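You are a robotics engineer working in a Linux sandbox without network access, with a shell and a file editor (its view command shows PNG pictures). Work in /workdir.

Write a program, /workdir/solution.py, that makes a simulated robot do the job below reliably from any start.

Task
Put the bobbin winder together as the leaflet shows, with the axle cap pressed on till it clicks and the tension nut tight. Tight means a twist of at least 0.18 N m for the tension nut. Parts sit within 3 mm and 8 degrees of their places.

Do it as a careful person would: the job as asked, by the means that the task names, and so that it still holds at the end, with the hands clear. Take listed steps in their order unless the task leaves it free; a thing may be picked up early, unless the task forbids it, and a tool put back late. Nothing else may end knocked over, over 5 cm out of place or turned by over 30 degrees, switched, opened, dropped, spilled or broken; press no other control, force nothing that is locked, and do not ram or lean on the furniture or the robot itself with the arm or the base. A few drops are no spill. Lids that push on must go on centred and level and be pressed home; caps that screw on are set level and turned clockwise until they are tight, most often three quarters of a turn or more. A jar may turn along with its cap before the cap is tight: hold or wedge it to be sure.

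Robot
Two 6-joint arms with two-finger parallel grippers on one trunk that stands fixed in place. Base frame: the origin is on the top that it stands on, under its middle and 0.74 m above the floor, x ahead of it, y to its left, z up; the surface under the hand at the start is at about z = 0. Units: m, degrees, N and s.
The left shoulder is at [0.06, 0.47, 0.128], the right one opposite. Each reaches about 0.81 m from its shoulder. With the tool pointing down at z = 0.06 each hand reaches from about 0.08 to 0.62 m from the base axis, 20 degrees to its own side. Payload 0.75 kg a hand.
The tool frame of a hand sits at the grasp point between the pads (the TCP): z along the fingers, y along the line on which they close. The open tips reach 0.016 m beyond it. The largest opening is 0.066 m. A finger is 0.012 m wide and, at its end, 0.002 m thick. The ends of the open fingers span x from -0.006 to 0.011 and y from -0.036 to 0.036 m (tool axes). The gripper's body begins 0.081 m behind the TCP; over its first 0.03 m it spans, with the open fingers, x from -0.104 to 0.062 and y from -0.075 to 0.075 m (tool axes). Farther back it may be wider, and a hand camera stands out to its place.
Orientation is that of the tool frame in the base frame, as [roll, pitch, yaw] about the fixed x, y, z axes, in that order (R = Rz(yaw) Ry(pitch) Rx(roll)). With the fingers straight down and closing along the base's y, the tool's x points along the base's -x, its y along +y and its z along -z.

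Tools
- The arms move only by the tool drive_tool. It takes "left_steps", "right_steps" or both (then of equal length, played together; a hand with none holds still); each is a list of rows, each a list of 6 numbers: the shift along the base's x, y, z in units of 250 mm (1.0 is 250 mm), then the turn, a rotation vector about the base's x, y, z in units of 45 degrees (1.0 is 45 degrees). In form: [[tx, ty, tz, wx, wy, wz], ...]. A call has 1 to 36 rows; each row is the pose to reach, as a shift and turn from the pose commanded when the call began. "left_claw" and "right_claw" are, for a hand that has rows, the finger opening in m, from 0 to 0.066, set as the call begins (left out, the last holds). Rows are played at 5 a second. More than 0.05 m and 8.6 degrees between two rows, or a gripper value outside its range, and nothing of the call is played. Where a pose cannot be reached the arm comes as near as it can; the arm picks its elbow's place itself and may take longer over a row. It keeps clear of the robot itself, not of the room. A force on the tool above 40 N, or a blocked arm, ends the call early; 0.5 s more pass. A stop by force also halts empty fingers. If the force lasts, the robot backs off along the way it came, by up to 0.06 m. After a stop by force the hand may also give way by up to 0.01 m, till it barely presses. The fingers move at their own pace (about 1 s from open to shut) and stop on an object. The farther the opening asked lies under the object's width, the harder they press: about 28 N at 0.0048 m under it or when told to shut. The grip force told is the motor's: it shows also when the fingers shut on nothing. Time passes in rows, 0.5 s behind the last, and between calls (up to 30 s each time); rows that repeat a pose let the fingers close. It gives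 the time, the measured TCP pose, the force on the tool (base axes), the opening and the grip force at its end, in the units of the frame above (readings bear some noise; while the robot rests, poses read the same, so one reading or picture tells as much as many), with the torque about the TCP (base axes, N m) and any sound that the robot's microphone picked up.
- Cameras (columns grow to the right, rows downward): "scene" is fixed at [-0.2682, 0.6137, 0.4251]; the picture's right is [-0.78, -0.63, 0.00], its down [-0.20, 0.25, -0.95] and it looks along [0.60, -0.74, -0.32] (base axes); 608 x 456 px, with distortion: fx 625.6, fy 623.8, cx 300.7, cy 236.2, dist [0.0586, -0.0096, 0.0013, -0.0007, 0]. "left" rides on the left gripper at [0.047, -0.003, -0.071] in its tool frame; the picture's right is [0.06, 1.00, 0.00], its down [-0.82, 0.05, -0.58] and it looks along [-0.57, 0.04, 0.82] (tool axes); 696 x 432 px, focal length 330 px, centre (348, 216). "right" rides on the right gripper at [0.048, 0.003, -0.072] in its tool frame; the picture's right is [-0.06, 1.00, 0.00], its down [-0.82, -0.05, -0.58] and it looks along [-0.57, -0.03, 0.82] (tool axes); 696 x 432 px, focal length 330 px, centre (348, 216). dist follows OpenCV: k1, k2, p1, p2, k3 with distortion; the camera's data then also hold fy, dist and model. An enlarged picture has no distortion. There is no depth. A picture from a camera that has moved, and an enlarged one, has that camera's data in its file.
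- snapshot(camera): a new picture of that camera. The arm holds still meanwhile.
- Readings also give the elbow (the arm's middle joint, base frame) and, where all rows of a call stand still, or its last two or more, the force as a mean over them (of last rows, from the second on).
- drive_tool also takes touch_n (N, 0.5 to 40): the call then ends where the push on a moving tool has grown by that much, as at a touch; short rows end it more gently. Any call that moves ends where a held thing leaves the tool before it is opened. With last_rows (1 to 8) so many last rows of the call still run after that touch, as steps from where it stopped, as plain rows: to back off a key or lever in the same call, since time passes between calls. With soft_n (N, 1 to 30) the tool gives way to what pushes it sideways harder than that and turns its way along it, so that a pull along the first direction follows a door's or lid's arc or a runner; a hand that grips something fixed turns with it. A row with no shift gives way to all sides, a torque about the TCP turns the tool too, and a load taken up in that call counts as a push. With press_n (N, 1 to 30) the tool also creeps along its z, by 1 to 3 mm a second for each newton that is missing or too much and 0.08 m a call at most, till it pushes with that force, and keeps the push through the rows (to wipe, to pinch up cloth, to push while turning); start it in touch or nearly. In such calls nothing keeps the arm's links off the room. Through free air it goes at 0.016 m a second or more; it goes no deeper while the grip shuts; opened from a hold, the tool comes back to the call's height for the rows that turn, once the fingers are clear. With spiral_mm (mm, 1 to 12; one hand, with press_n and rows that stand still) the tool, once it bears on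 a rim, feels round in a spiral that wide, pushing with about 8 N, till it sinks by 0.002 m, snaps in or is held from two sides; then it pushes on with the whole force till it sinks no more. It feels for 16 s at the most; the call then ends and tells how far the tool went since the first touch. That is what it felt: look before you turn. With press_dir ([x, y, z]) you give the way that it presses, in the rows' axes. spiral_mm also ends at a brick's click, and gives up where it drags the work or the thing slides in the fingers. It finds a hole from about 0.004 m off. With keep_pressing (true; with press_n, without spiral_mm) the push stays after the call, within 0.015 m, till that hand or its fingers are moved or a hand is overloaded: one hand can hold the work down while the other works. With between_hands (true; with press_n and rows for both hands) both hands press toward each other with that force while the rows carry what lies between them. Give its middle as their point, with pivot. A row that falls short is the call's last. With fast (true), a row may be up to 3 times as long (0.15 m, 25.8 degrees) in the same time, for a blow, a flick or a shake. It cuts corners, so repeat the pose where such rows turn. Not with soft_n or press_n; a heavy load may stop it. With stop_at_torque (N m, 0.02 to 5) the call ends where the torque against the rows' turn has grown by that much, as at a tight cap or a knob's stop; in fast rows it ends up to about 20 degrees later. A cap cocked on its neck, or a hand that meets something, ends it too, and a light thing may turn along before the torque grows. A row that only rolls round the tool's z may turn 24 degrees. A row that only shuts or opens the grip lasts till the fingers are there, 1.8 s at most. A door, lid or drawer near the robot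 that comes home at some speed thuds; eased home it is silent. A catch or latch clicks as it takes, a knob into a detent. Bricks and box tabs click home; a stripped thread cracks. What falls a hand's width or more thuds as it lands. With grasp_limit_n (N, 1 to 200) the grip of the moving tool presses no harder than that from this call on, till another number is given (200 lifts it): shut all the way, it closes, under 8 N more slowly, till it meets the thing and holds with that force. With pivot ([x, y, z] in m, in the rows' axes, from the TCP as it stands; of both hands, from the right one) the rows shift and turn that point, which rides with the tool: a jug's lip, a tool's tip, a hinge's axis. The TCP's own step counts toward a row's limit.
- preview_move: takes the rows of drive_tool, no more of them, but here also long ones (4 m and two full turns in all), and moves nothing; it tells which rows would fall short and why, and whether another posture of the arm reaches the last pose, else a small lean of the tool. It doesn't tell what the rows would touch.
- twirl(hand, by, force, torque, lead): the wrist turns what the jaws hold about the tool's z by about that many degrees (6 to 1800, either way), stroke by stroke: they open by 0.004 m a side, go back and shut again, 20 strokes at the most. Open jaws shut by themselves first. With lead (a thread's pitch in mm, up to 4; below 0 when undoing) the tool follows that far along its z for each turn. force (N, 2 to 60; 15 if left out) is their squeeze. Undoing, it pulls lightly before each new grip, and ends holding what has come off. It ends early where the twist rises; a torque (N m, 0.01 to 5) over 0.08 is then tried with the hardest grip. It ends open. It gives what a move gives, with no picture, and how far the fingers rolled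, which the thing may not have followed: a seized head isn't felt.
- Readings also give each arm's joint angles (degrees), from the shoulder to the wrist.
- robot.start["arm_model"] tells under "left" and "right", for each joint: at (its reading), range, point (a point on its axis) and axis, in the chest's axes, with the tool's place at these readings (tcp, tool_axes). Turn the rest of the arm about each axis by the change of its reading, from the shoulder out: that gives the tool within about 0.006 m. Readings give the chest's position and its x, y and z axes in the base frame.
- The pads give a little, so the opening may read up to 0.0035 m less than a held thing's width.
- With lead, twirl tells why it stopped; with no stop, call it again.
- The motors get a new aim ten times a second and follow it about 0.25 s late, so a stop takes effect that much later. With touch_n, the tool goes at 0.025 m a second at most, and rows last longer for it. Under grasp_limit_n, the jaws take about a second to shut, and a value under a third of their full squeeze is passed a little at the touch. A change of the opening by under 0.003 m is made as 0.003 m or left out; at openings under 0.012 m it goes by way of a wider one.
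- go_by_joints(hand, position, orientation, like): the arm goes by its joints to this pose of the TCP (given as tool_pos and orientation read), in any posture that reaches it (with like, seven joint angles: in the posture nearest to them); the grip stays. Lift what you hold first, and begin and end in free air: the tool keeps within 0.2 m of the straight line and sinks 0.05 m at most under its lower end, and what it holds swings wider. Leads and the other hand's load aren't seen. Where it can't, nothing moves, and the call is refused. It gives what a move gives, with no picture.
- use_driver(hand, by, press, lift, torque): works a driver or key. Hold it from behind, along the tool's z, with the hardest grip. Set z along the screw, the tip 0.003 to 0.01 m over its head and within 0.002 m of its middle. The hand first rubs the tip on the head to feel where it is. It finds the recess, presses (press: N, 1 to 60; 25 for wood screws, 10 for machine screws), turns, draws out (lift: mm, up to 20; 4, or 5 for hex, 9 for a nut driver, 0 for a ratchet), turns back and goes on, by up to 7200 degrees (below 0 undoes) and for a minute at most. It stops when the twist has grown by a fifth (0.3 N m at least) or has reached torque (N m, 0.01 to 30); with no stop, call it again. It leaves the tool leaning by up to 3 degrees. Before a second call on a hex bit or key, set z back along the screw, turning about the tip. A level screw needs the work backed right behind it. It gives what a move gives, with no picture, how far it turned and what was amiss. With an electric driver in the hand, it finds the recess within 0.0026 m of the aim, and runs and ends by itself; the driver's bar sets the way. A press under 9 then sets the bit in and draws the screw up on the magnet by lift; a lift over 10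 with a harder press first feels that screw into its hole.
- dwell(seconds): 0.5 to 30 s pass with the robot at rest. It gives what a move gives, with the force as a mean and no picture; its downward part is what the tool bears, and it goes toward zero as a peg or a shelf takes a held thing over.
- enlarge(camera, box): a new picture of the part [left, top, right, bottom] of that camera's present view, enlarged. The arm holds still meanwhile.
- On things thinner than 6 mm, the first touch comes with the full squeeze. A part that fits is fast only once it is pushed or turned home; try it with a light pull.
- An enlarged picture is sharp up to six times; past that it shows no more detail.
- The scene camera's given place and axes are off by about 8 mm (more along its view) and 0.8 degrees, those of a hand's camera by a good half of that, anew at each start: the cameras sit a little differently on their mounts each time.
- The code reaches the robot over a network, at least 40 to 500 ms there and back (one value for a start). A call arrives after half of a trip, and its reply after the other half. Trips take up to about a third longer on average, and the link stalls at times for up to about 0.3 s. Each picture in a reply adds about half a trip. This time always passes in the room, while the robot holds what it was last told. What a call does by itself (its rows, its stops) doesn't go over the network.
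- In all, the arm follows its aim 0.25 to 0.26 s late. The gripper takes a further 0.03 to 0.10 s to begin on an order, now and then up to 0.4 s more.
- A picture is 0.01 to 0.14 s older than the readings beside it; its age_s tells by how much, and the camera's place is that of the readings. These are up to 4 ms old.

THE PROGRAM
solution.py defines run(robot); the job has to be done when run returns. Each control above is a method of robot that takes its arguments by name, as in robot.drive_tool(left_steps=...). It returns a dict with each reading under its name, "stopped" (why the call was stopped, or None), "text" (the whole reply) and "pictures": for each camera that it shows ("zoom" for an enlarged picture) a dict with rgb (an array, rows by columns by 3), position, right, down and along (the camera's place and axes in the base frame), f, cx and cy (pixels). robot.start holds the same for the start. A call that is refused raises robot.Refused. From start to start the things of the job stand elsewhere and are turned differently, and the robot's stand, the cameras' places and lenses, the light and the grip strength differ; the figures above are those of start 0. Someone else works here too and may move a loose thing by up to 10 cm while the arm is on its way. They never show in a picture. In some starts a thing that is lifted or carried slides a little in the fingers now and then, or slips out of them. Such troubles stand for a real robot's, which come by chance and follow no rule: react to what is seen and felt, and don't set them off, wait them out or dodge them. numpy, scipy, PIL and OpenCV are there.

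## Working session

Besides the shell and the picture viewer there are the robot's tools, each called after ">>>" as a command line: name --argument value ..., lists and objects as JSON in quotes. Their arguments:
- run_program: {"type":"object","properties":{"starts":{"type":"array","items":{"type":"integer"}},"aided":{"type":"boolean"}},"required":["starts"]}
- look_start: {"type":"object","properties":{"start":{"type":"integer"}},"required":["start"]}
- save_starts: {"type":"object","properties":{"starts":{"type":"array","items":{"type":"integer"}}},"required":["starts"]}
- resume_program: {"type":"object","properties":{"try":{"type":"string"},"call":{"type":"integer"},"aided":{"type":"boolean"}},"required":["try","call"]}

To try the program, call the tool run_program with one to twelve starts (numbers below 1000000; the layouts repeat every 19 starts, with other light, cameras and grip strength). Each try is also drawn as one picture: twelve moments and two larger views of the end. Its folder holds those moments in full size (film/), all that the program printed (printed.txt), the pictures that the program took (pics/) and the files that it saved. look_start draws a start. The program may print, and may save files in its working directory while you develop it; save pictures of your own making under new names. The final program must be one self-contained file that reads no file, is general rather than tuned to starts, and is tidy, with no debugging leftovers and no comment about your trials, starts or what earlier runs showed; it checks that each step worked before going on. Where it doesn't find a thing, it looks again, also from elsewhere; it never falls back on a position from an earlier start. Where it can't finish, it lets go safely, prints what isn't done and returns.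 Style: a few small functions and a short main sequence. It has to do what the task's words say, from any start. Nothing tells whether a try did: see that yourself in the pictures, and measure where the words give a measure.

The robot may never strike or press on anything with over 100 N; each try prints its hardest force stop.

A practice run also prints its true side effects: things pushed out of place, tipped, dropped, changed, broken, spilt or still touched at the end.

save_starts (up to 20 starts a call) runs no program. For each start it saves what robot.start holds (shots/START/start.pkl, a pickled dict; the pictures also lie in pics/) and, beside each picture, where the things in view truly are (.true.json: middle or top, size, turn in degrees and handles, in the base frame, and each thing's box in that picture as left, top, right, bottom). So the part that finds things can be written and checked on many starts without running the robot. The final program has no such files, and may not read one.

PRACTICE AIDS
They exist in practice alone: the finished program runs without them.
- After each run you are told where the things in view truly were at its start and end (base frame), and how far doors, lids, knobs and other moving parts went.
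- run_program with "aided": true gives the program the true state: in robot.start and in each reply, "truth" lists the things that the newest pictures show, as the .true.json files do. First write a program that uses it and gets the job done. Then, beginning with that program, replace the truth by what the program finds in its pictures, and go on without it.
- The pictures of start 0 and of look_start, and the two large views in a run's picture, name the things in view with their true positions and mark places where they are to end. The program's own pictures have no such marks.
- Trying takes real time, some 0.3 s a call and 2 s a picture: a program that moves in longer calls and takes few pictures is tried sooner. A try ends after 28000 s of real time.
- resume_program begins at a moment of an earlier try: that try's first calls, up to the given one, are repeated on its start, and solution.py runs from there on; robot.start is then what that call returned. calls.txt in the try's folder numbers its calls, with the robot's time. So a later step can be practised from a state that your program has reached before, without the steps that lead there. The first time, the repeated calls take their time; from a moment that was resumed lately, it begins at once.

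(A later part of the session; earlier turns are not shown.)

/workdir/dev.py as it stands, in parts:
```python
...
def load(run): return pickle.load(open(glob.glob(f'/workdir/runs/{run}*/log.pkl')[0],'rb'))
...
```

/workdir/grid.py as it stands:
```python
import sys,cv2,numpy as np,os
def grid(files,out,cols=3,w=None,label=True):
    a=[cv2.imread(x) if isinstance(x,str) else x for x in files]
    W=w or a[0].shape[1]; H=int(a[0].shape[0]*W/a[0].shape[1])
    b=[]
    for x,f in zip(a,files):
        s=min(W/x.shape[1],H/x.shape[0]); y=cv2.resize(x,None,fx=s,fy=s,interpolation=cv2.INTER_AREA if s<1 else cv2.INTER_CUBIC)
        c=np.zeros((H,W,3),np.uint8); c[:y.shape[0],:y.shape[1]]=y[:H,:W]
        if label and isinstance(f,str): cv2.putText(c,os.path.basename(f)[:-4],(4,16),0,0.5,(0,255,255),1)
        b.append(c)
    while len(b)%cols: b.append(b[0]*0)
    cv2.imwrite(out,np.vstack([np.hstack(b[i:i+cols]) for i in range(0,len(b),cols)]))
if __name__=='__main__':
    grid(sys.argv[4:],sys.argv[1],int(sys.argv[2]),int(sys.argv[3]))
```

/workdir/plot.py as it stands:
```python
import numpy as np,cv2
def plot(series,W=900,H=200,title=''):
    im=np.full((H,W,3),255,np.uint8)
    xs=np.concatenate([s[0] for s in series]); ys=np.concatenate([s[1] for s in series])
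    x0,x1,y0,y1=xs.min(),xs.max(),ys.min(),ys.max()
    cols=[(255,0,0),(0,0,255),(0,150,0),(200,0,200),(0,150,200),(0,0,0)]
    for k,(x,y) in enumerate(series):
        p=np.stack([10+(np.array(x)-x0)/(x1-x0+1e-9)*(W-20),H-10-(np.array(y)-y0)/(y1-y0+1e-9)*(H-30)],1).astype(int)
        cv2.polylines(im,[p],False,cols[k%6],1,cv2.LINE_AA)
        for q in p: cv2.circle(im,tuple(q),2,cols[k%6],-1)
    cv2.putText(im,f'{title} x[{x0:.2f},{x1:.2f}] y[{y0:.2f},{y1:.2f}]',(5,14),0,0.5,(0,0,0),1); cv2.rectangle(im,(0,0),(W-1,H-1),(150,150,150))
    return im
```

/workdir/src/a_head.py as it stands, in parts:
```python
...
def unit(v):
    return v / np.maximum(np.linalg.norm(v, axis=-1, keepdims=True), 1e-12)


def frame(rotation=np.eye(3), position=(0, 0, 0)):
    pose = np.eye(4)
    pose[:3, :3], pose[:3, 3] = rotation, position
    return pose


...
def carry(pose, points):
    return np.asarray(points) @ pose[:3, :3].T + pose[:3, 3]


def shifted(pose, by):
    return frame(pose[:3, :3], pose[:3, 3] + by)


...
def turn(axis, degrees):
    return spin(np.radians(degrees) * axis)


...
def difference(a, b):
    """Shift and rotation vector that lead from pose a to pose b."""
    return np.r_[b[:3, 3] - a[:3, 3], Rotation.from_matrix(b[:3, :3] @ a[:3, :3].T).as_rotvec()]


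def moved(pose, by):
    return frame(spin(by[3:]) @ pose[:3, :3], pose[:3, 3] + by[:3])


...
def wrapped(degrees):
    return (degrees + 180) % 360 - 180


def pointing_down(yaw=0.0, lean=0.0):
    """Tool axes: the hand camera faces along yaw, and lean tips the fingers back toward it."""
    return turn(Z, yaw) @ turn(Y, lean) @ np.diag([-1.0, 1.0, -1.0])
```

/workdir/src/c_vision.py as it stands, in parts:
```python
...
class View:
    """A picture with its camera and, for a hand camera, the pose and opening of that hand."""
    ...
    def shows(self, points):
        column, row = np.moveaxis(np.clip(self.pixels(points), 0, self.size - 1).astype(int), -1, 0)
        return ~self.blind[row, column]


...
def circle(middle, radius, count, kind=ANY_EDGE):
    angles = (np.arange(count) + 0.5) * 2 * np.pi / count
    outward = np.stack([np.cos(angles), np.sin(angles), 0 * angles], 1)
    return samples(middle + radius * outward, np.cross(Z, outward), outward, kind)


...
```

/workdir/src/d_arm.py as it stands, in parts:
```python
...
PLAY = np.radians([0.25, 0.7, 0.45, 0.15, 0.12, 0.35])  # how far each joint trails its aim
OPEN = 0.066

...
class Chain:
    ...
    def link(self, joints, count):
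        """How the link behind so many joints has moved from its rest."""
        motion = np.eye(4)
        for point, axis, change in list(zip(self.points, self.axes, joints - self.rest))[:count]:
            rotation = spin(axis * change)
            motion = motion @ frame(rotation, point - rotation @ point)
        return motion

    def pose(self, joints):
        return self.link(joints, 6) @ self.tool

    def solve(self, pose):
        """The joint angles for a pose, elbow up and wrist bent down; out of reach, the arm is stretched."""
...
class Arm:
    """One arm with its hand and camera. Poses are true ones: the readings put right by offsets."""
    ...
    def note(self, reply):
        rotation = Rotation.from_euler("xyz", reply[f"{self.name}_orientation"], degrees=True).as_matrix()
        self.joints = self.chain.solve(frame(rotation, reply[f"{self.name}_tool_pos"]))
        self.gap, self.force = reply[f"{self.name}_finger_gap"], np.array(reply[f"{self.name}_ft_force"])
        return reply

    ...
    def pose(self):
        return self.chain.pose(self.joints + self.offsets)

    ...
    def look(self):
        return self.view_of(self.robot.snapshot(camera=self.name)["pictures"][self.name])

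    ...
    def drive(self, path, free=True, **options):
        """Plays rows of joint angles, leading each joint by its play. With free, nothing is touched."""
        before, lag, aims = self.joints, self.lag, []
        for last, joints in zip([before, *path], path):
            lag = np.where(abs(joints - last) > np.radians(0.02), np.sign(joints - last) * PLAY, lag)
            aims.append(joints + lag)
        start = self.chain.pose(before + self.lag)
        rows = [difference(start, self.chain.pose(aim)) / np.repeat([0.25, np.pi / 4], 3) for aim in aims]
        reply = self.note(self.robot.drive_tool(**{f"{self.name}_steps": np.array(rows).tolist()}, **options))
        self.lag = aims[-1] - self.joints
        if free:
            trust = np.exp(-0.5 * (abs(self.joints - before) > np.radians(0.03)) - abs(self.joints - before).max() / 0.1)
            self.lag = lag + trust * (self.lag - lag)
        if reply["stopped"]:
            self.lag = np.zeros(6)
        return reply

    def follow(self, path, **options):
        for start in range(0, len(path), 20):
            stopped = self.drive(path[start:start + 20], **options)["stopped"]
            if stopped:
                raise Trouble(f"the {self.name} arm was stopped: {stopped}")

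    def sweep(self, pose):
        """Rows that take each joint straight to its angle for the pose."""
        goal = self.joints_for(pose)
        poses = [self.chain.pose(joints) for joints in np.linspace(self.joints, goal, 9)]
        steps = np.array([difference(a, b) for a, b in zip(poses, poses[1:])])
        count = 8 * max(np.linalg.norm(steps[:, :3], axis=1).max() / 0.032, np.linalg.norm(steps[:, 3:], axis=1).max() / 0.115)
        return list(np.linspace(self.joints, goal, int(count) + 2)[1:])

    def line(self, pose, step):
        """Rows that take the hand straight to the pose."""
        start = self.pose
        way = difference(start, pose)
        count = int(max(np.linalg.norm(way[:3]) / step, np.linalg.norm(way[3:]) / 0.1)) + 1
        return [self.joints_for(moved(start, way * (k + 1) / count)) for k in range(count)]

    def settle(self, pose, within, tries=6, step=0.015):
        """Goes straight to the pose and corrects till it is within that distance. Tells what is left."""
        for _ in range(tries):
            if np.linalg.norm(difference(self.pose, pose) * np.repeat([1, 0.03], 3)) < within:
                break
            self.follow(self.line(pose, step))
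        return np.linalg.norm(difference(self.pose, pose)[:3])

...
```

```bash
cd /workdir; cat > cover3.py <<'E'
exec(open('cover.py').read().split("    C=[]")[0])
C=[]
for x,y,z,yaw,lean in itertools.product(np.arange(.2,.46,.02),(-.2,),(.28,.31),(180,),range(-20,41,5)):
    T=frame(pointing_down(yaw,lean),(x,y,z)); q=a.chain.solve(T); d=np.degrees(q); el=carry(a.chain.link(q,2),a.chain.elbow)
    if d[0]>72 or d[4]>116 or abs(d[5])>160 or el[1]<-.485 or np.linalg.norm(carry(T,a.chain.wrist_in_tool)-a.chain.shoulder)>.56: continue
    v=View(a.lens,T@a.mount); v.__dict__['blind']=blind
    r=P-v.eye; ok=v.shows(P)&(np.linalg.norm(r,axis=1)<.52)&(-unit(r)[:,2]>np.cos(np.radians(45)))
    C.append(((round(x,2),round(y,2),z,yaw,lean),ok,d))
M=np.array([c[1] for c in C]); rng=np.random.default_rng(0)
for n in (3,4):
    best=[]
    sc=lambda c:(c>0).mean(-1)+.05*(c>1).mean(-1)
    for t in range(40):
        S=list(rng.integers(len(C),size=n))
        for it in range(3*n):
            k=it%n; rest=M[S[:k]+S[k+1:]].sum(0); S[k]=int(sc(M+rest).argmax())
        best.append((sc(M[S].sum(0)).round(3),M[S].any(0).mean().round(3),tuple(sorted(S))))
    for b,c,S in sorted(set(best))[::-1][:3]: print(n,b,c,[tuple(map(float,C[i][0])) for i in S])
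E
python3 cover3.py
```

```text
3 0.964 0.942 [(0.28, -0.2, 0.31, 180.0, 20.0), (0.32, -0.2, 0.31, 180.0, -10.0), (0.34, -0.2, 0.31, 180.0, 30.0)]
3 0.96 0.935 [(0.3, -0.2, 0.31, 180.0, 20.0), (0.32, -0.2, 0.31, 180.0, -5.0), (0.38, -0.2, 0.31, 180.0, 25.0)]
3 0.952 0.928 [(0.32, -0.2, 0.31, 180.0, 20.0), (0.34, -0.2, 0.31, 180.0, -5.0), (0.4, -0.2, 0.31, 180.0, 25.0)]
4 1.013 0.987 [(0.26, -0.2, 0.31, 180.0, -15.0), (0.26, -0.2, 0.31, 180.0, 25.0), (0.32, -0.2, 0.31, 180.0, -5.0), (0.34, -0.2, 0.31, 180.0, 30.0)]
4 1.012 0.985 [(0.26, -0.2, 0.31, 180.0, -15.0), (0.3, -0.2, 0.31, 180.0, 20.0), (0.34, -0.2, 0.28, 180.0, -10.0), (0.4, -0.2, 0.31, 180.0, 20.0)]
4 1.01 0.985 [(0.24, -0.2, 0.31, 180.0, -15.0), (0.28, -0.2, 0.31, 180.0, 20.0), (0.32, -0.2, 0.28, 180.0, -10.0), (0.34, -0.2, 0.31, 180.0, 30.0)]
```

```bash
cd /workdir; df -h . | tail -1; du -sh runs; ls runs/012_start3 runs/012_start3/pics | head -24; head -5 runs/012_start3/calls.txt | cut -c1-200; python3 -c "
from dev import *
st,log=load('012_start3')
a=log[2][2]['pictures']['right']['rgb']; fs=sorted(glob.glob('runs/012_start3/pics/*.png')); print(fs[:6])
for f in fs[:5]:
    b=cv2.imread(f)[...,::-1]; print(f,b.shape==a.shape and abs(a.astype(int)-b).max())
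"
```

```text
/dev/vda        252G  1.9G   80G   3% /
443M	runs
runs/012_start3:
calls.txt
film
film.png
log.pkl
pics
printed.txt
solution.py

runs/012_start3/pics:
000_left.json
000_left.png
000_right.json
000_right.png
000_scene.json
000_scene.png
003_right.json
003_right.png
006_right.json
006_right.png
008_right.json
008_right.png
010_right.json
010_right.png
1 1.6 s drive_tool
2 3.0 s drive_tool
3 3.0 s snapshot
4 5.1 s drive_tool
5 5.1 s snapshot
['runs/012_start3/pics/000_left.png', 'runs/012_start3/pics/000_right.png', 'runs/012_start3/pics/000_scene.png', 'runs/012_start3/pics/003_right.png', 'runs/012_start3/pics/006_right.png', 'runs/012_start3/pics/008_right.png']
runs/012_start3/pics/000_left.png 235
runs/012_start3/pics/000_right.png 251
runs/012_start3/pics/000_scene.png False
runs/012_start3/pics/003_right.png 0
runs/012_start3/pics/006_right.png 240
```

```bash
cd /workdir; cat > devtail.py <<'E'


# ================================================================ development wrapper (not part of the final program)
import pickle as _pickle, traceback as _tb, time as _time
_LOG, _TRACE = [], []
_view_init = View.__init__
def _init(self, picture, *a, **k):
    _view_init(self, picture, *a, **k); self.call = picture.get("call", 0); self.cam_name = picture.get("cam_name")
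View.__init__ = _init
def _plain(x):
    if isinstance(x, View): return dict(view=x.call, cam=x.cam_name, camera=x.camera, tool=x.tool, gap=x.gap, f=x.f, middle=x.middle)
    if isinstance(x, Part): return "part:" + x.name
    if isinstance(x, Arm): return "arm:" + x.name
    if isinstance(x, dict): return {_plain(k) if isinstance(k, Part) else k: _plain(v) for k, v in x.items()}
    if isinstance(x, (list, tuple)): return [_plain(v) for v in x]
    if isinstance(x, (np.ndarray, float, int, str, bool, type(None), np.generic)): return x
    return str(type(x))
def _traced(name):
    f = globals().get(name)
    if f is None: return
    def g(*a, **k):
        t = _time.process_time(); r = f(*a, **k)
        _TRACE.append((name, len(_LOG), _plain(a), _plain(k), _plain(r), _time.process_time() - t)); return r
    globals()[name] = g
for _n in ("fit_part", "fit_base", "fit_held", "find_base", "spot_parts"): _traced(_n)
class _Robot:
    def __init__(s, r):
        s._r = r; s.start = r.start; s.Refused = r.Refused
        for c, p in r.start["pictures"].items(): p["cam_name"] = c
    def __getattr__(s, n):
        def call(**k):
            r = getattr(s._r, n)(**k)
            for c, p in r.get("pictures", {}).items(): p["call"] = len(_LOG) + 1; p["cam_name"] = c
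            _LOG.append((n, k, {**r, "pictures": {c: {a: b for a, b in p.items() if a != "rgb"} for c, p in r.get("pictures", {}).items()}}))
            return r
        return call
def F(q, n=1): return ' '.join('%.*f' % (n, u) for u in np.ravel(q))
def dbg(*a): print("  [%d]" % len(_LOG), *a)
_run = run
def run(robot):
    try: _run(_Robot(robot))
    except Exception: print(_tb.format_exc())
    finally: _pickle.dump((robot.start, _LOG, _TRACE), open("log.pkl", "wb"))
E
cat > build.py <<'E'
import sys,glob
# build.py final | dev | main_x.py
mode=sys.argv[1]
s=''.join(open(f).read() for f in sorted(glob.glob('src/[a-y]_*.py')))
s+=open(mode).read() if mode.endswith('.py') else open('src/z_run.py').read()
if mode=='final': s=''.join(l for l in s.splitlines(True) if not l.strip().startswith('dbg('))
else: s+=open('devtail.py').read()
open('solution.py','w').write(s); compile(s,'solution.py','exec'); print(len(s.splitlines()),'lines')
E
cat >> dev.py <<'E'
def dbg(*a): pass
class Run:
    def __init__(s,name):
        s.dir=sorted(glob.glob(f'/workdir/runs/{name}*'))[0] if not os.path.isdir(name) else name
        s.start,s.log,s.trace=pickle.load(open(s.dir+'/log.pkl','rb'))
    def picture(s,n,cam=None):
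        if n==0: return s.start['pictures'][cam]
        c,p=list(s.log[n-1][2]['pictures'].items())[0]
        return {**p,'rgb':np.ascontiguousarray(cv2.imread(glob.glob(f'{s.dir}/pics/{n:03d}_*.png')[0])[...,::-1])}
    def view(s,d):
        v=View(s.picture(d['view'],d['cam']),d['camera'],d['tool'],d['gap']); v.call=d['view']; return v
    def revive(s,x):
        if isinstance(x,dict) and 'view' in x: return s.view(x)
        if isinstance(x,dict): return {s.revive(k):s.revive(v) for k,v in x.items()}
        if isinstance(x,str) and x.startswith('part:'): return [p for p in PARTS if p.name==x[5:]][0]
        if isinstance(x,list): return [s.revive(v) for v in x]
        return x
E
cat > main_survey.py <<'E'
LOOKS = ((0.34, 0.2, 0.31, 180, 30), (0.26, 0.2, 0.31, 180, 25), (0.32, 0.2, 0.31, 180, -5), (0.26, 0.2, 0.31, 180, -15))
def run(robot):
    T = {t['name']: t for t in robot.start['truth']}
    c = np.array(T['winder base']['centre'])
    arms = [Arm(robot, "left"), Arm(robot, "right")]
    for a in arms: a.follow(a.sweep(frame(pointing_down(a.side * -90), (0.32, a.side * 0.3, 0.28))))
    for a in arms:
        for x, y, z, yaw, lean in LOOKS:
            a.follow(a.sweep(frame(pointing_down(yaw, lean), (x, a.side * y, z)))); a.look()
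        for yaw, lean in ((-135, 25), (-45, -5)):
            R = pointing_down(a.side * yaw, lean); d = R @ turn(Y, -22) @ Z
            P = frame(R, c - 0.22 * d - R @ a.mount[:3, 3])
            a.follow(a.sweep(P)); a.look()
        P = frame(pointing_down(a.side * -60), (0.28, a.side * 0.1, 0.16)); a.follow(a.sweep(P))
        for d in ((0, 0, -.03), (.002, -.001, -.005), (-.001, .001, -.002)):
            P = shifted(P, np.array(d)); e = []
            for k in range(4):
                a.settle(P, 0.0003, 1); e.append(F(difference(a.pose, P)[:3] * 1e3))
            dbg(a.name, ' | '.join(e))
        a.follow(a.sweep(frame(pointing_down(a.side * -90), (0.32, a.side * 0.3, 0.28))))
E
python3 build.py main_survey.py
```

```text
620 lines
```

>>> run_program --starts '[0,1]' --aided true

```text
start 0: the program ran to its end; ended at 64 s after 54 calls; force stops 0; side effects: none; picture: runs/013_start0/film.png
truly, at the start (base frame, m): winder base middle [0.233, -0.012, 0.042], turned 132.0 degrees; crank wheel middle [0.364, -0.224, 0.027], turned -129.0 degrees; tyred spindle middle [0.268, -0.295, 0.027], turned 55.0 degrees; brass bobbin middle [0.219, -0.2, 0.02], turned -89.0 degrees; tension disc middle [0.28, 0.221, 0.016], turned -89.0 degrees; tension disc middle [0.281, 0.151, 0.016], turned -89.0 degrees; spool felt middle [0.355, 0.223, 0.017], turned -89.0 degrees; thread spool middle [0.401, 0.022, 0.034], turned -130.0 degrees; axle cap middle [0.129, -0.238, 0.014], turned 19.0 degrees; tension nut middle [0.388, 0.303, 0.008], turned 83.0 degrees; bobbin winder board middle [0.285, -0.029, 0.009], turned -89.0 degrees; bobbin winder leaflet middle [0.578, -0.042, 0.133], turned -88.0 degrees; blue toddler t-shirt middle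 [0.339, -0.506, 0.032], its own corners (two of the hem, then the upper outer ends) [[0.418, -0.501, 0.001], [0.346, -0.51, 0.001], [0.29, -0.408, 0.001], [0.394, -0.583, 0.001]], the middle of its top edge [0.255, -0.483, 0.005], 20% lying open
truly, at the end (base frame, m): winder base middle [0.233, -0.012, 0.042], turned 132.0 degrees; crank wheel middle [0.364, -0.224, 0.027], turned -129.0 degrees; tyred spindle middle [0.268, -0.295, 0.027], turned 55.0 degrees; brass bobbin middle [0.219, -0.2, 0.02], turned -89.0 degrees; tension disc middle [0.28, 0.221, 0.016], turned -89.0 degrees; tension disc middle [0.281, 0.151, 0.016], turned -89.0 degrees; spool felt middle [0.355, 0.223, 0.017], turned -89.0 degrees; thread spool middle [0.401, 0.022, 0.034], turned -130.0 degrees; axle cap middle [0.129, -0.238, 0.014], turned 19.0 degrees; tension nut middle [0.388, 0.303, 0.008], turned 83.0 degrees; blue toddler t-shirt middle [0.339, -0.506, 0.032], its own corners (two of the hem, then the upper outer ends) [[0.418, -0.501, 0.001], [0.346, -0.51, 0.001], [0.29, -0.408, 0.001], [0.394, -0.583, 0.001]], the middle of its top edge [0.255, -0.483, 0.005], 20% lying open; bobbin winder board middle [0.285, -0.029, 0.009], turned -89.0 degrees; bobbin winder leaflet middle [0.578, -0.042, 0.133], turned -88.0 degrees
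  [19] left 1.5 0.3 0.8 | 0.7 -0.2 1.2 | 0.0 -0.8 0.6 | -0.2 -0.2 -0.8
  [23] left 0.1 -0.3 -0.3 | 0.4 -0.4 0.7 | -0.4 0.0 0.0 | -0.8 0.9 -1.3
  [27] left 0.3 -0.2 0.7 | 0.6 -1.0 1.2 | -0.5 0.3 0.1 | -0.3 0.7 -1.2
  [45] right 1.4 1.4 -0.2 | 1.6 -0.6 1.2 | 1.0 -0.6 -0.3 | 0.5 -0.1 -0.8
  [49] right -0.3 0.5 -0.8 | 0.2 0.8 1.5 | 0.0 0.1 -0.7 | -0.5 -0.1 -2.0
  [53] right -1.5 1.3 1.2 | 0.0 0.8 1.5 | 0.3 -0.8 -0.6 | -0.4 1.3 0.3

start 1: the program ran to its end; ended at 80 s after 54 calls; force stops 0; side effects: none; picture: runs/013_start1/film.png
truly, at the start (base frame, m): winder base middle [0.242, -0.022, 0.042], turned -90.0 degrees; crank wheel middle [0.359, -0.246, 0.027], turned 90.0 degrees; tyred spindle middle [0.145, -0.077, 0.027], turned 100.0 degrees; brass bobbin middle [0.172, -0.192, 0.02], turned -90.0 degrees; tension disc middle [0.242, 0.228, 0.016], turned -90.0 degrees; tension disc middle [0.242, 0.158, 0.016], turned -90.0 degrees; spool felt middle [0.317, 0.228, 0.017], turned -90.0 degrees; thread spool middle [0.347, -0.081, 0.034], turned 79.0 degrees; axle cap middle [0.045, -0.09, 0.008], turned 33.0 degrees; bobbin winder leaflet middle [0.524, -0.022, 0.133], turned -89.0 degrees; bobbin winder board middle [0.242, -0.022, 0.009], turned -90.0 degrees
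truly, at the end (base frame, m): winder base middle [0.242, -0.022, 0.042], turned -90.0 degrees; crank wheel middle [0.359, -0.246, 0.027], turned 90.0 degrees; tyred spindle middle [0.145, -0.077, 0.027], turned 100.0 degrees; brass bobbin middle [0.172, -0.192, 0.02], turned -90.0 degrees; tension disc middle [0.242, 0.228, 0.016], turned -90.0 degrees; tension disc middle [0.242, 0.158, 0.016], turned -90.0 degrees; spool felt middle [0.317, 0.228, 0.017], turned -90.0 degrees; thread spool middle [0.347, -0.081, 0.034], turned 79.0 degrees; axle cap middle [0.045, -0.09, 0.008], turned 33.0 degrees; blue toddler t-shirt middle [0.289, -0.506, 0.032], its own corners (two of the hem, then the upper outer ends) [[0.368, -0.502, 0.001], [0.296, -0.51, 0.001], [0.24, -0.408, 0.001], [0.344, -0.583, 0.001]], the middle of its top edge [0.205, -0.483, 0.005], 20% lying open; bobbin winder leaflet middle [0.524, -0.022, 0.133], turned -89.0 degrees; bobbin winder board middle [0.242, -0.022, 0.009], turned -90.0 degrees
  [19] left 1.3 -1.6 1.5 | 1.1 -0.9 2.0 | 0.6 -0.3 1.0 | 0.5 -0.2 0.7
  [23] left 0.9 -0.2 0.1 | 0.6 0.2 0.5 | 0.4 0.3 0.4 | 0.5 -0.2 -0.2
  [27] left -0.6 0.8 -2.0 | 0.0 -0.7 0.1 | 0.8 -0.0 1.9 | 0.8 -0.2 0.1
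  [45] right 1.9 0.7 -1.5 | -0.5 -0.8 0.1 | 1.5 0.4 -1.6 | 0.9 0.4 0.3
  [49] right 0.6 0.5 -0.2 | 0.3 0.7 1.2 | 0.2 -0.8 -1.7 | -0.4 -0.5 -0.2
  [53] right -0.2 -0.7 0.3 | 0.5 0.5 0.4 | 0.2 -0.9 -1.6 | 0.0 0.5 0.2
```

```bash
cd /workdir; cat > t1.py <<'E'
from dev import *
from types import SimpleNamespace as NS
for name in ('013_start0','013_start1'):
  R=Run(name)
  for h in ('left','right'):
    a=Arm(NS(start=R.start),h); C=a.chain.pose(a.joints); c=a.joints.copy()
    for n,(k,arg,r) in enumerate(R.log):
        if k=='drive_tool' and h+'_steps' in arg:
            row=np.array(arg[h+'_steps'][-1])*np.repeat([.25,np.pi/4],3); C=moved(C,row); c2=a.chain.solve(C); q=a.joints; a.note(r)
            if abs(c2-c).max()<.03 and name=='013_start0': print(h[0],n+1,'dc',F(np.degrees(c2-c),2),'| dq',F(np.degrees(a.joints-q),2),'| e',F(np.degrees(c2-a.joints),2))
            c=c2
E
python3 t1.py
```

```text
l 17 dc  -0.53  -1.62   0.28  -0.23  -0.21   0.97 | dq  -0.03   0.01   0.06  -0.21  -0.08  -0.08 | e   4.73   4.68  -3.18  -3.16   1.80  12.94
l 18 dc  -0.03  -0.00  -0.02   0.01  -0.05   0.14 | dq  -0.03  -0.12   0.06  -0.20  -0.04   0.62 | e   4.73   4.80  -3.26  -2.95   1.80  12.46
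l 19 dc  -0.01  -0.08  -0.88   0.25  -0.09  -0.79 | dq   0.02  -0.14  -0.06   0.00  -0.09  -0.38 | e   4.70   4.86  -4.08  -2.70   1.80  12.05
l 21 dc   0.49   0.08  -0.08  -0.30   0.03   0.75 | dq  -0.02   0.07   0.09   0.10  -0.06  -0.04 | e   5.26   6.36  -3.58  -3.21   1.86  12.89
l 22 dc   0.04  -1.55  -0.71  -0.29  -0.10   0.19 | dq   0.12  -0.03  -0.10  -0.41  -0.08   0.12 | e   5.18   4.83  -4.19  -3.08   1.84  12.96
l 23 dc  -0.50  -0.01   0.97   0.47  -0.08   0.04 | dq   0.01  -0.20   0.05   0.00  -0.34   0.51 | e   4.67   5.03  -3.28  -2.61   2.10  12.48
l 24 dc   0.02   0.01   0.66  -0.01  -0.38  -0.78 | dq   0.01  -0.08   0.91   0.20  -0.43  -0.45 | e   4.69   5.11  -3.53  -2.83   2.14  12.15
l 25 dc  -0.11   1.42  -1.23   0.11   0.53   0.60 | dq  -0.02   0.13  -0.09  -0.00   0.36   0.38 | e   4.60   6.41  -4.67  -2.72   2.31  12.37
l 26 dc   0.07  -1.54   0.15  -0.21  -0.41  -0.68 | dq  -0.04   0.06  -0.31   0.00  -0.05  -0.34 | e   4.71   4.80  -4.20  -2.93   1.95  12.03
l 27 dc   0.57   0.07   0.83   0.13   0.03   0.66 | dq   0.00  -0.21   0.06   0.11  -0.14  -0.13 | e   5.28   5.09  -3.43  -2.91   2.13  12.81
r 43 dc  -0.63   0.13  -1.13   0.38  -0.07   0.16 | dq   0.06   0.24  -0.08   0.21  -0.36   0.42 | e   4.10   6.18  -5.89  -2.92   3.23  10.75
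r 44 dc  -0.08  -0.03  -0.04  -0.02   0.27  -0.79 | dq  -0.11   0.12  -0.47   0.10   0.55  -0.24 | e   4.14   6.03  -5.46  -3.04   2.95  10.20
r 45 dc   0.02  -1.50   1.19  -0.41  -0.48   0.12 | dq  -0.05  -0.19   0.18  -0.10  -0.19  -0.22 | e   4.20   4.71  -4.45  -3.35   2.66  10.54
r 47 dc  -0.03   0.07  -0.05   0.44  -0.01   0.77 | dq  -0.05   0.15   0.23   0.20  -0.18   0.29 | e   4.20   6.13  -4.89  -2.82   2.89  11.09
r 48 dc   0.55  -1.47  -0.87  -0.20   0.17  -0.65 | dq  -0.02  -0.04  -0.38   0.10   0.32  -0.05 | e   4.77   4.69  -5.39  -3.13   2.74  10.48
r 49 dc   0.02  -0.01   0.99  -0.30  -0.35   0.01 | dq  -0.00  -0.31   0.20  -0.09  -0.39  -0.08 | e   4.79   4.99  -4.60  -3.33   2.78  10.57
r 51 dc   0.06   0.10  -1.20   0.36   0.56  -0.03 | dq   0.12   0.41  -0.54   0.20   0.84   0.06 | e   4.77   6.24  -6.03  -2.79   3.24  11.04
r 52 dc   0.09  -1.58   0.20  -0.19  -0.47  -0.59 | dq   0.00  -0.26  -0.02   0.32  -0.31  -0.08 | e   4.86   4.93  -5.81  -3.30   3.08  10.53
r 53 dc  -0.05   1.51   0.74  -0.18   0.41   0.58 | dq   0.01  -0.03   0.23  -0.52   0.10   0.34 | e   4.80   6.47  -5.29  -2.96   3.38  10.76
```

```bash
cd /workdir; cat > t1.py <<'E'
from dev import *
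from types import SimpleNamespace as NS
for name in ('013_start0',):
  R=Run(name)
  for h in ('left',):
    a=Arm(NS(start=R.start),h); C=a.chain.pose(a.joints); c=a.joints.copy(); t=0
    for n,(k,arg,r) in enumerate(R.log[:17]):
        if k=='drive_tool' and h+'_steps' in arg:
            row=np.array(arg[h+'_steps'][-1])*np.repeat([.25,np.pi/4],3); C=moved(C,row); c2=a.chain.solve(C); q=a.joints; a.note(r)
            print(h[0],n+1,len(arg[h+'_steps']),round(r['clock']-t,1),'q',F(np.degrees(a.joints),0),'| e',F(np.degrees(c2-a.joints),2), r['text'][:r['text'].find('clock')][-200:].replace('\n',' '))
            c=c2
        if 'clock' in r: t=r['clock']
print(R.log[2][2]['text'])
E
python3 t1.py
```

```text
l 1 14 3.4 q     32     -8     88      1    101    -57 | e   0.51  -1.69   2.52  -1.22  -2.33  -0.10 
l 3 15 3.6 q     56     -5     86    -24     83   -125 | e   0.11  -1.34   2.31  -0.30  -3.79   0.33 
l 5 3 1.4 q     67    -12     90    -23     91   -116 | e   0.58  -2.39   3.72  -0.56  -3.45   1.77 
l 7 5 1.7 q     44      8     65      3    111   -134 | e  -0.12  -1.64   2.72   0.63  -3.55  -0.32 
l 9 2 1.2 q     47      3     70     12    115   -128 | e  -0.02  -2.52   3.42   0.48  -3.25  -0.09 
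l 11 10 2.6 q     77     50     20    -21    123    -75 | e   4.41  -0.18   6.46  -4.46  -6.96  11.97 
l 13 17 4.1 q     74     20     73     -4     84     30 | e   2.84   6.12  -5.94   0.05   4.07  10.48 
l 15 4 1.6 q     59     14     84      1     82     -1 | e   4.92   4.63  -2.69  -2.72   1.76  11.49 
l 16 3 1.2 q     59     16     88      0     77     -1 | e   5.23   6.31  -3.39  -3.13   1.94  11.89 
l 17 1 0.8 q     59     16     88     -0     77     -1 | e   4.73   4.68  -3.18  -3.16   1.80  12.94 
clock: 10.6
left_tool_pos: [0.3394, 0.1996, 0.3041]
left_orientation: [-178.8, -28.6, -0.9]
left_ft_force: [-3.1, 5.9, -6.4]
left_wrist_torque: [-0.05, 0.13, 0.14]
left_finger_gap: 0.0659
left_grasp_force: 0.1
left_joint angles: [56.1, -5.1, 0.0, 86.0, -24.1, 83.4, -125.1]
left_elbow: [0.0778, 0.443, 0.4319]
right_tool_pos: [0.3184, -0.3018, 0.2827]
right_orientation: [178.3, 0.2, -89.7]
right_ft_force: [0.4, 1.8, 0.0]
right_wrist_torque: [0.02, -0.08, -0.08]
right_finger_gap: 0.0659
right_grasp_force: 0.0
right_joint angles: [32.4, -8.0, 0.0, 88.6, 1.1, 100.8, -57.7]
right_elbow: [0.0739, -0.4611, 0.4331]
left joints allow a turn about the tool's z of: [50.0, -300.0]
chest position: [0.0001, 0.0, 0.1279]
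chest axes: [[1.0, 0.0, 0.0], [0.0, 1.0, 0.0], [0.0, 0.0, 1.0]]
```

```bash
cd /workdir; cat > t1.py <<'E'
from dev import *
from types import SimpleNamespace as NS
for name in ('013_start0','013_start1'):
  R=Run(name)
  for h in ('left','right'):
    a=Arm(NS(start=R.start),h); D=[]; still=[]; last=None
    for n,(k,arg,r) in enumerate(R.log):
        if k=='drive_tool':
            a.note(r); jr=np.array(r[h+'_joint angles'])[JOINTS]; cur=np.r_[np.array(r[h+'_tool_pos'])*1e3,r[h+'_orientation'],jr]
            if h+'_steps' in arg:
                D.append(np.degrees(a.joints)-jr)
                if name=='013_start0' and h=='left' and n>14: print(n+1,F(cur[:3]),'|',F(cur[3:6]),'|',F(jr),'|',F(D[-1],2))
            elif last is not None: still.append(wrapped(cur-last))
            last=cur
    print(h,'ik-joint sd',F(np.std(D,0),2),'still sd',F(np.median(np.abs(still),0),2))
E
python3 t1.py
```

```text
16  278.5   99.7  129.2 | -179.8   -0.3  119.7 |   59.4   16.0   87.8    0.2   76.6   -1.0 |  -0.02  -0.07  -0.01   0.00   0.03  -0.02
17  279.3  100.2  128.8 |  180.0   -0.3  119.6 |   59.3   15.9   87.9    0.0   76.5   -1.1 |   0.05   0.05  -0.05  -0.01   0.05  -0.00
18  280.0  100.8  129.4 |  179.8   -0.2  120.2 |   59.3   15.9   87.9   -0.2   76.5   -0.5 |   0.02  -0.08   0.01  -0.01   0.01   0.02
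19  280.2  100.2  130.8 |  179.8    0.1  119.8 |   59.3   15.7   87.9   -0.2   76.3   -0.8 |   0.04  -0.02  -0.05  -0.00   0.12  -0.07
20  281.9   99.3  125.3 | -179.9   -0.1  119.9 |   59.1   16.4   87.9    0.1   75.8   -1.1 |  -0.03  -0.03   0.00   0.00   0.07  -0.01
21  281.6   99.4  124.3 | -179.8   -0.2  119.9 |   59.0   16.5   88.0    0.1   75.8   -1.1 |   0.05  -0.06  -0.00   0.10   0.01  -0.05
22  282.4   99.0  125.0 |  179.8    0.0  119.8 |   59.1   16.4   87.9   -0.2   75.7   -1.0 |   0.07   0.02   0.00  -0.01   0.03  -0.03
23  282.8   98.1  126.3 |  179.8    0.5  120.3 |   59.2   16.2   87.9   -0.2   75.4   -0.6 |  -0.02   0.01   0.05  -0.00  -0.01   0.08
24  280.7  100.2  122.3 | -180.0    0.1  119.9 |   59.2   16.1   88.9    0.0   74.9   -1.0 |  -0.01   0.03  -0.04   0.00   0.06   0.03
25  280.4  101.0  121.8 | -180.0   -0.3  120.3 |   59.1   16.3   88.7    0.0   75.4   -0.6 |   0.07  -0.04   0.07  -0.00  -0.08   0.02
26  281.5   99.7  122.9 |  180.0    0.0  120.0 |   59.1   16.3   88.5    0.0   75.3   -1.0 |   0.03   0.02  -0.05  -0.00  -0.03   0.08
27  281.3   99.3  124.2 | -179.9    0.3  119.9 |   59.1   16.1   88.6    0.1   75.1   -1.0 |   0.03   0.01  -0.09   0.01   0.03  -0.05
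28  318.4  299.4  280.9 | -178.8    0.3   90.1 |   32.9   -8.1   89.0    0.9  100.0  -57.0 |  -0.03  -0.08   0.12  -0.02  -0.07   0.06
left ik-joint sd   0.03   0.07   0.10   0.03   0.07   0.05 still sd   0.00   0.00   0.10   0.00   0.00   0.00   0.00   0.00   0.00   0.00   0.00   0.00
right ik-joint sd   0.04   0.04   0.06   0.02   0.06   0.03 still sd   0.00   0.05   0.00   0.00   0.00   0.00   0.00   0.00   0.00   0.00   0.00   0.00
left ik-joint sd   0.03   0.10   0.19   0.03   0.11   0.06 still sd   0.00   0.00   0.10   0.00   0.00   0.00   0.00   0.00   0.00   0.00   0.00   0.00
right ik-joint sd   0.04   0.04   0.05   0.04   0.04   0.04 still sd   0.00   0.05   0.00   0.00   0.00   0.00   0.00   0.00   0.00   0.00   0.00   0.00
```

```bash
cd /workdir; tail -22 runs/011_start3/solution.py; cat > t1.py <<'E'
from dev import *
from types import SimpleNamespace as NS
from plot import plot
st,log=load('011'); h='right'
a=Arm(NS(start=st),h); C=a.chain.pose(a.joints); cs=[];qs=[]
for k,arg,r in log:
    if k=='move' and arg['h']==h:
        C=moved(C,np.r_[arg['d'],arg['w']]); a.note(r); cs.append(a.chain.solve(C)); qs.append(a.joints)
cs,qs=np.degrees(cs)[3:],np.degrees(qs)[3:]; print(len(cs))
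n=np.arange(len(cs))
grid([plot([(n,cs[:,j]-cs[:,j].mean()),(n,qs[:,j]-qs[:,j].mean())],1500,190,f'j{j+1}') for j in range(6)],'v/a.png',1)
E
python3 t1.py
```

```text
    b.go('left',[0.25,0.3,0.25],down(),1)
    h='right'
    b.go(h,[0.28,-0.1,0.15],down(),1)
    K=Kin(robot.start,h)
    cp,cR=pose(robot.start,h)
    for k,a,r in b.log:
        if a['h']==h: cp=cp+a['d']; cR=Rot.from_rotvec(a['w']).as_matrix()@cR
    qc=K.ik(cp,cR,np.radians(b.r[h+'_joint angles'])[J])
    def step(dq,hold=0):
        nonlocal qc
        p0,R0,_=K.fk(qc); qc=qc+np.radians(dq); p1,R1,_=K.fk(qc)
        b.rel(h,p1-p0,Rot.from_matrix(R1@R0.T).as_rotvec(),hold=hold)
    for rep in range(2):
        for s in (1,-1):
            for i in range(30): step(s*0.12*np.array([1,1,1,1,1,1.]))
    for i in range(12): step(np.zeros(6))
    for i in range(4): b.r=robot.dwell(seconds=3); b.rec('move',b.r,h=h,d=np.zeros(3),w=np.zeros(3))
    for rep in range(5):
        for s in (1,-1):
            step(s*3*np.ones(6),hold=rep)
            step(np.zeros(6))
    b.save()
154
```

View /workdir/v/a.png

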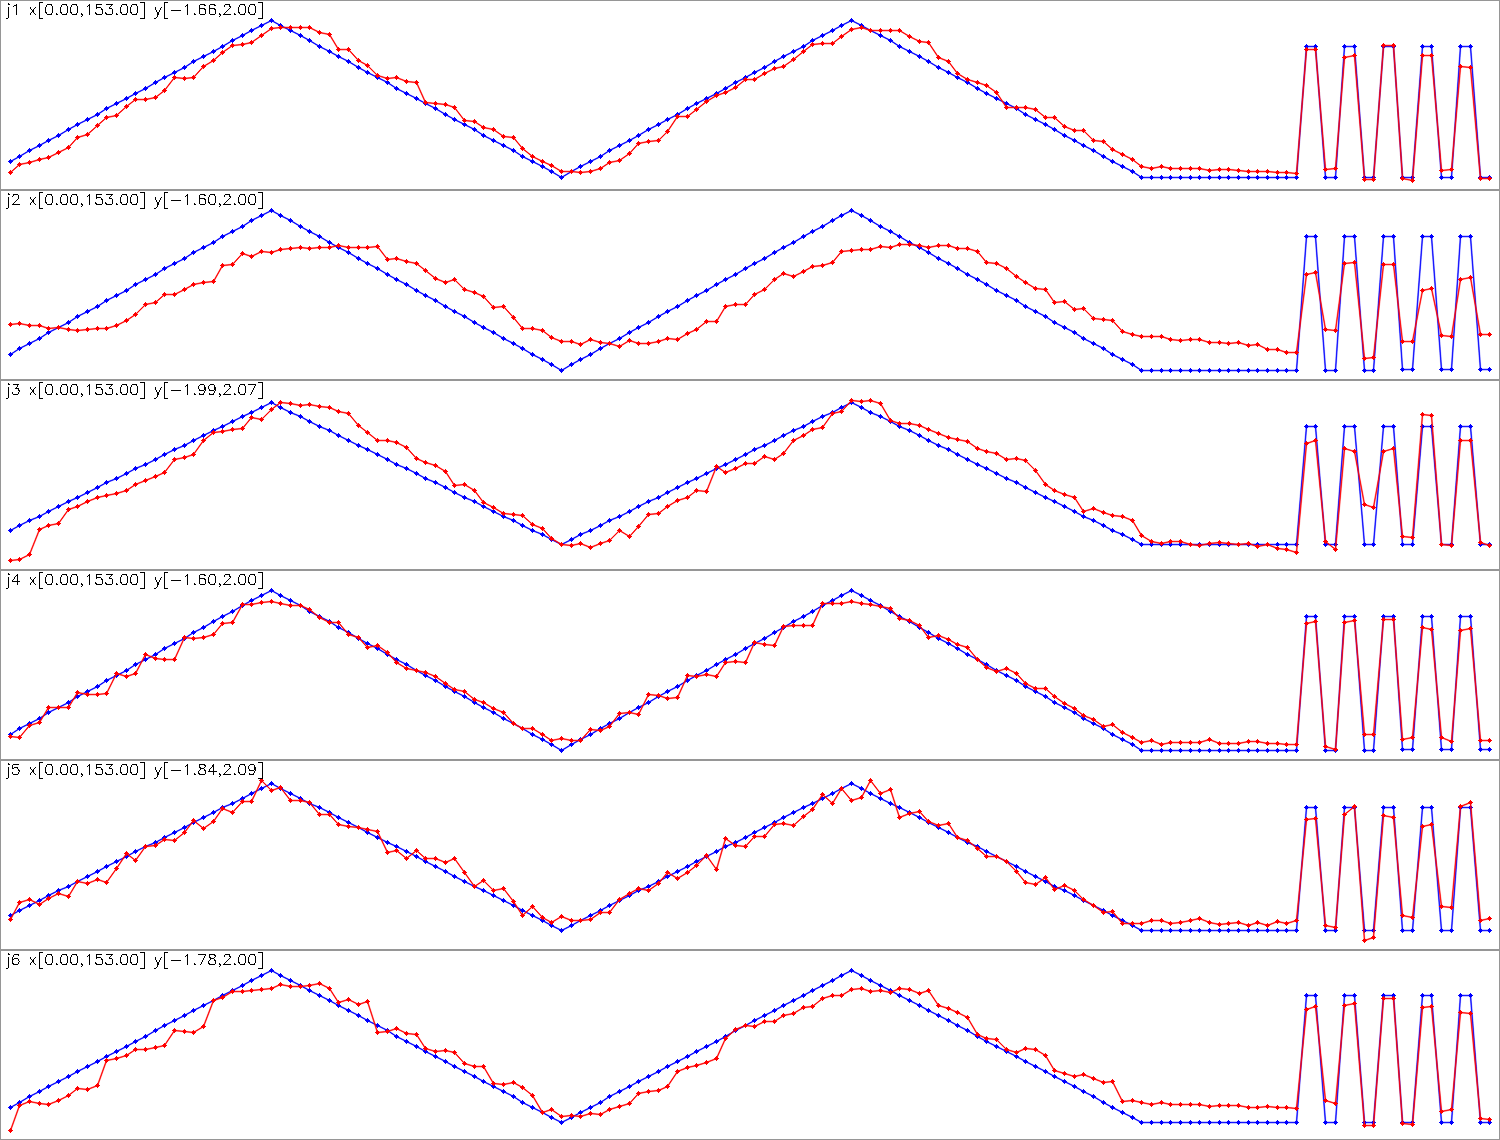

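```bash
cd /workdir; python3 - <<'E'
s=open('src/d_arm.py').read()
s=s.replace("abs(joints - last) > np.radians(0.02)","abs(joints - last) > LEAST_MOVE").replace("OPEN = 0.066","LEAST_MOVE = np.radians(0.02)\nOPEN = 0.066")
open('src/d_arm.py','w').write(s)
E
cat > main_servo.py <<'E'
def run(robot):
    global PLAY, LEAST_MOVE
    P0 = PLAY.copy(); rng = np.random.default_rng(0)
    a = Arm(robot, "right"); l = Arm(robot, "left"); l.follow(l.sweep(frame(pointing_down(-90), (0.32, 0.3, 0.28))))
    res = {}
    for rep in range(8):
        xy = (rng.uniform(.2, .36), rng.uniform(-.12, .04)); yaw = rng.uniform(-40, 120)
        for var, (k, least, gain) in dict(A=(1, .02, 1), B=(.8, .1, 1), C=(.8, .1, .7), D=(.5, .05, .8), E=(1, .2, 1)).items():
            PLAY = P0 * k; LEAST_MOVE = np.radians(least)
            P = frame(pointing_down(yaw), (*xy, 0.17)); a.follow(a.sweep(P)); a.follow(a.line(P, .02))
            e = []
            for dz in (-.03, -.007, 0, 0, 0, -.004):
                P = shifted(P, dz * Z); d = difference(a.pose, P)
                if dz == 0: d[2] = 0; d *= gain
                a.follow(a.line(moved(a.pose, d), .012)); e.append(difference(a.pose, P)[:3] * 1e3)
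            res.setdefault(var, []).append(e)
    for var, e in res.items():
        e = np.array(e); dbg(var, 'lat rms', F(np.sqrt((e[..., :2] ** 2).sum(2).mean(0)), 2), 'z', F(np.sqrt((e[..., 2] ** 2).mean(0)), 2), 'last step', F(np.sqrt(((e[:, -1, :2] - e[:, -2, :2]) ** 2).sum(1).mean()), 2))
E
python3 build.py main_servo.py
```

```text
619 lines
```

>>> run_program --starts '[3]' --aided true

```text
start 3: the program ran to its end; ended at 301 s after 322 calls; force stops 0; side effects: none; picture: runs/014_start3/film.png
truly, at the start (base frame, m): winder base middle [0.292, -0.022, 0.042], turned -90.0 degrees; crank wheel middle [0.372, -0.238, 0.027], turned -110.0 degrees; tyred spindle middle [0.183, -0.088, 0.027], turned -105.0 degrees; brass bobbin middle [0.222, -0.192, 0.02], turned -90.0 degrees; tension disc middle [0.292, 0.228, 0.016], turned -90.0 degrees; tension disc middle [0.292, 0.158, 0.016], turned -90.0 degrees; spool felt middle [0.367, 0.228, 0.017], turned -90.0 degrees; thread spool middle [0.426, 0.203, 0.034], turned 70.0 degrees; axle cap middle [0.197, -0.011, 0.014], turned -30.0 degrees; tension nut middle [0.153, 0.124, 0.014], turned -60.0 degrees; bobbin winder board middle [0.292, -0.022, 0.009], turned -90.0 degrees; bobbin winder leaflet middle [0.577, -0.017, 0.133], turned -92.0 degrees
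truly, at the end (base frame, m): winder base middle [0.292, -0.022, 0.042], turned -90.0 degrees; crank wheel middle [0.372, -0.238, 0.027], turned -110.0 degrees; tyred spindle middle [0.183, -0.088, 0.027], turned -105.0 degrees; tension disc middle [0.292, 0.228, 0.016], turned -90.0 degrees; tension disc middle [0.292, 0.158, 0.016], turned -90.0 degrees; spool felt middle [0.367, 0.228, 0.017], turned -90.0 degrees; thread spool middle [0.426, 0.203, 0.034], turned 70.0 degrees; axle cap middle [0.197, -0.011, 0.014], turned -30.0 degrees; tension nut middle [0.153, 0.124, 0.014], turned -60.0 degrees; bobbin winder board middle [0.292, -0.022, 0.009], turned -90.0 degrees; bobbin winder leaflet middle [0.577, -0.017, 0.133], turned -92.0 degrees
  [322] A lat rms 1.42 1.04 1.33 1.02 0.72 1.01 z 3.15 1.26 1.56 1.38 1.61 1.62 last step 1.29
  [322] B lat rms 1.36 0.86 1.11 1.01 0.94 0.81 z 3.55 1.48 1.51 1.77 1.49 2.10 last step 1.05
  [322] C lat rms 1.48 1.49 1.28 1.21 1.01 1.07 z 3.04 1.90 1.50 1.95 2.81 1.84 last step 1.06
  [322] D lat rms 1.37 0.95 1.32 1.70 1.08 1.47 z 5.08 2.69 2.69 3.09 3.13 2.12 last step 1.78
  [322] E lat rms 1.42 1.34 1.03 1.11 1.15 1.04 z 1.32 1.57 2.71 2.77 3.57 2.16 last step 1.16
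```

```bash
cd /workdir; cat >> t1.py <<'E'
e=qs-cs
for nm,(A,B) in dict(up=(e[10:27],e[70:87]),down=(e[40:57],e[100:117])).items():
    print(nm,'corr',F([np.corrcoef(A[:,j],B[:,j])[0,1] for j in range(6)],2),'sd',F(np.r_[A,B].std(0),2),'lag1',F([np.corrcoef(np.r_[A[1:,j],B[1:,j]],np.r_[A[:-1,j],B[:-1,j]])[0,1] for j in range(6)],2))
E=np.vstack([x-x.mean(0) for x in (e[10:27],e[70:87],e[40:57],e[100:117])]); print(np.corrcoef(E.T).round(2))
R=Run('014'); a=Arm(NS(start=R.start),'right'); C=a.chain.pose(a.joints); c=a.joints.copy(); D=[]
for n,(k,arg,r) in enumerate(R.log):
    if 'right_steps' in arg:
        row=np.array(arg['right_steps'][-1])*np.repeat([.25,np.pi/4],3); C=moved(C,row); c2=a.chain.solve(C); q=a.joints; a.note(r)
        D.append(np.degrees(np.r_[c2-c,a.joints-q,c2-a.joints])); c=c2
D=np.array(D); small=abs(D[:,:6]).max(1)<2.5; ims=[]
for j in range(6):
    im=np.full((400,500,3),255,np.uint8); cv2.line(im,(250,0),(250,400),(200,)*3); cv2.line(im,(0,200),(500,200),(200,)*3); cv2.line(im,(50,400),(450,0),(200,)*3)
    for i in np.where(small)[0]:
        prev=D[i-1,j]; cv2.circle(im,(int(250+150*D[i,j]),int(200-150*D[i,6+j])),2,(0,0,255) if prev>0 else (255,0,0),-1)
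    ims.append(im)
grid(ims,'v/a.png',3)
E
python3 t1.py
```

```text
154
up corr   0.14   0.14   0.04   0.12   0.52  -0.49 sd   0.08   0.09   0.13   0.13   0.15   0.15 lag1   0.52   0.41   0.37  -0.14  -0.41   0.58
down corr   0.27  -0.05   0.44   0.83   0.04   0.43 sd   0.09   0.08   0.17   0.07   0.15   0.14 lag1   0.37   0.15   0.76   0.50   0.38   0.46
[[ 1.    0.08 -0.08 -0.37 -0.06  0.56]
 [ 0.08  1.   -0.56  0.26  0.38  0.26]
 [-0.08 -0.56  1.   -0.32 -0.46 -0.07]
 [-0.37  0.26 -0.32  1.    0.38 -0.03]
 [-0.06  0.38 -0.46  0.38  1.    0.03]
 [ 0.56  0.26 -0.07 -0.03  0.03  1.  ]]
```

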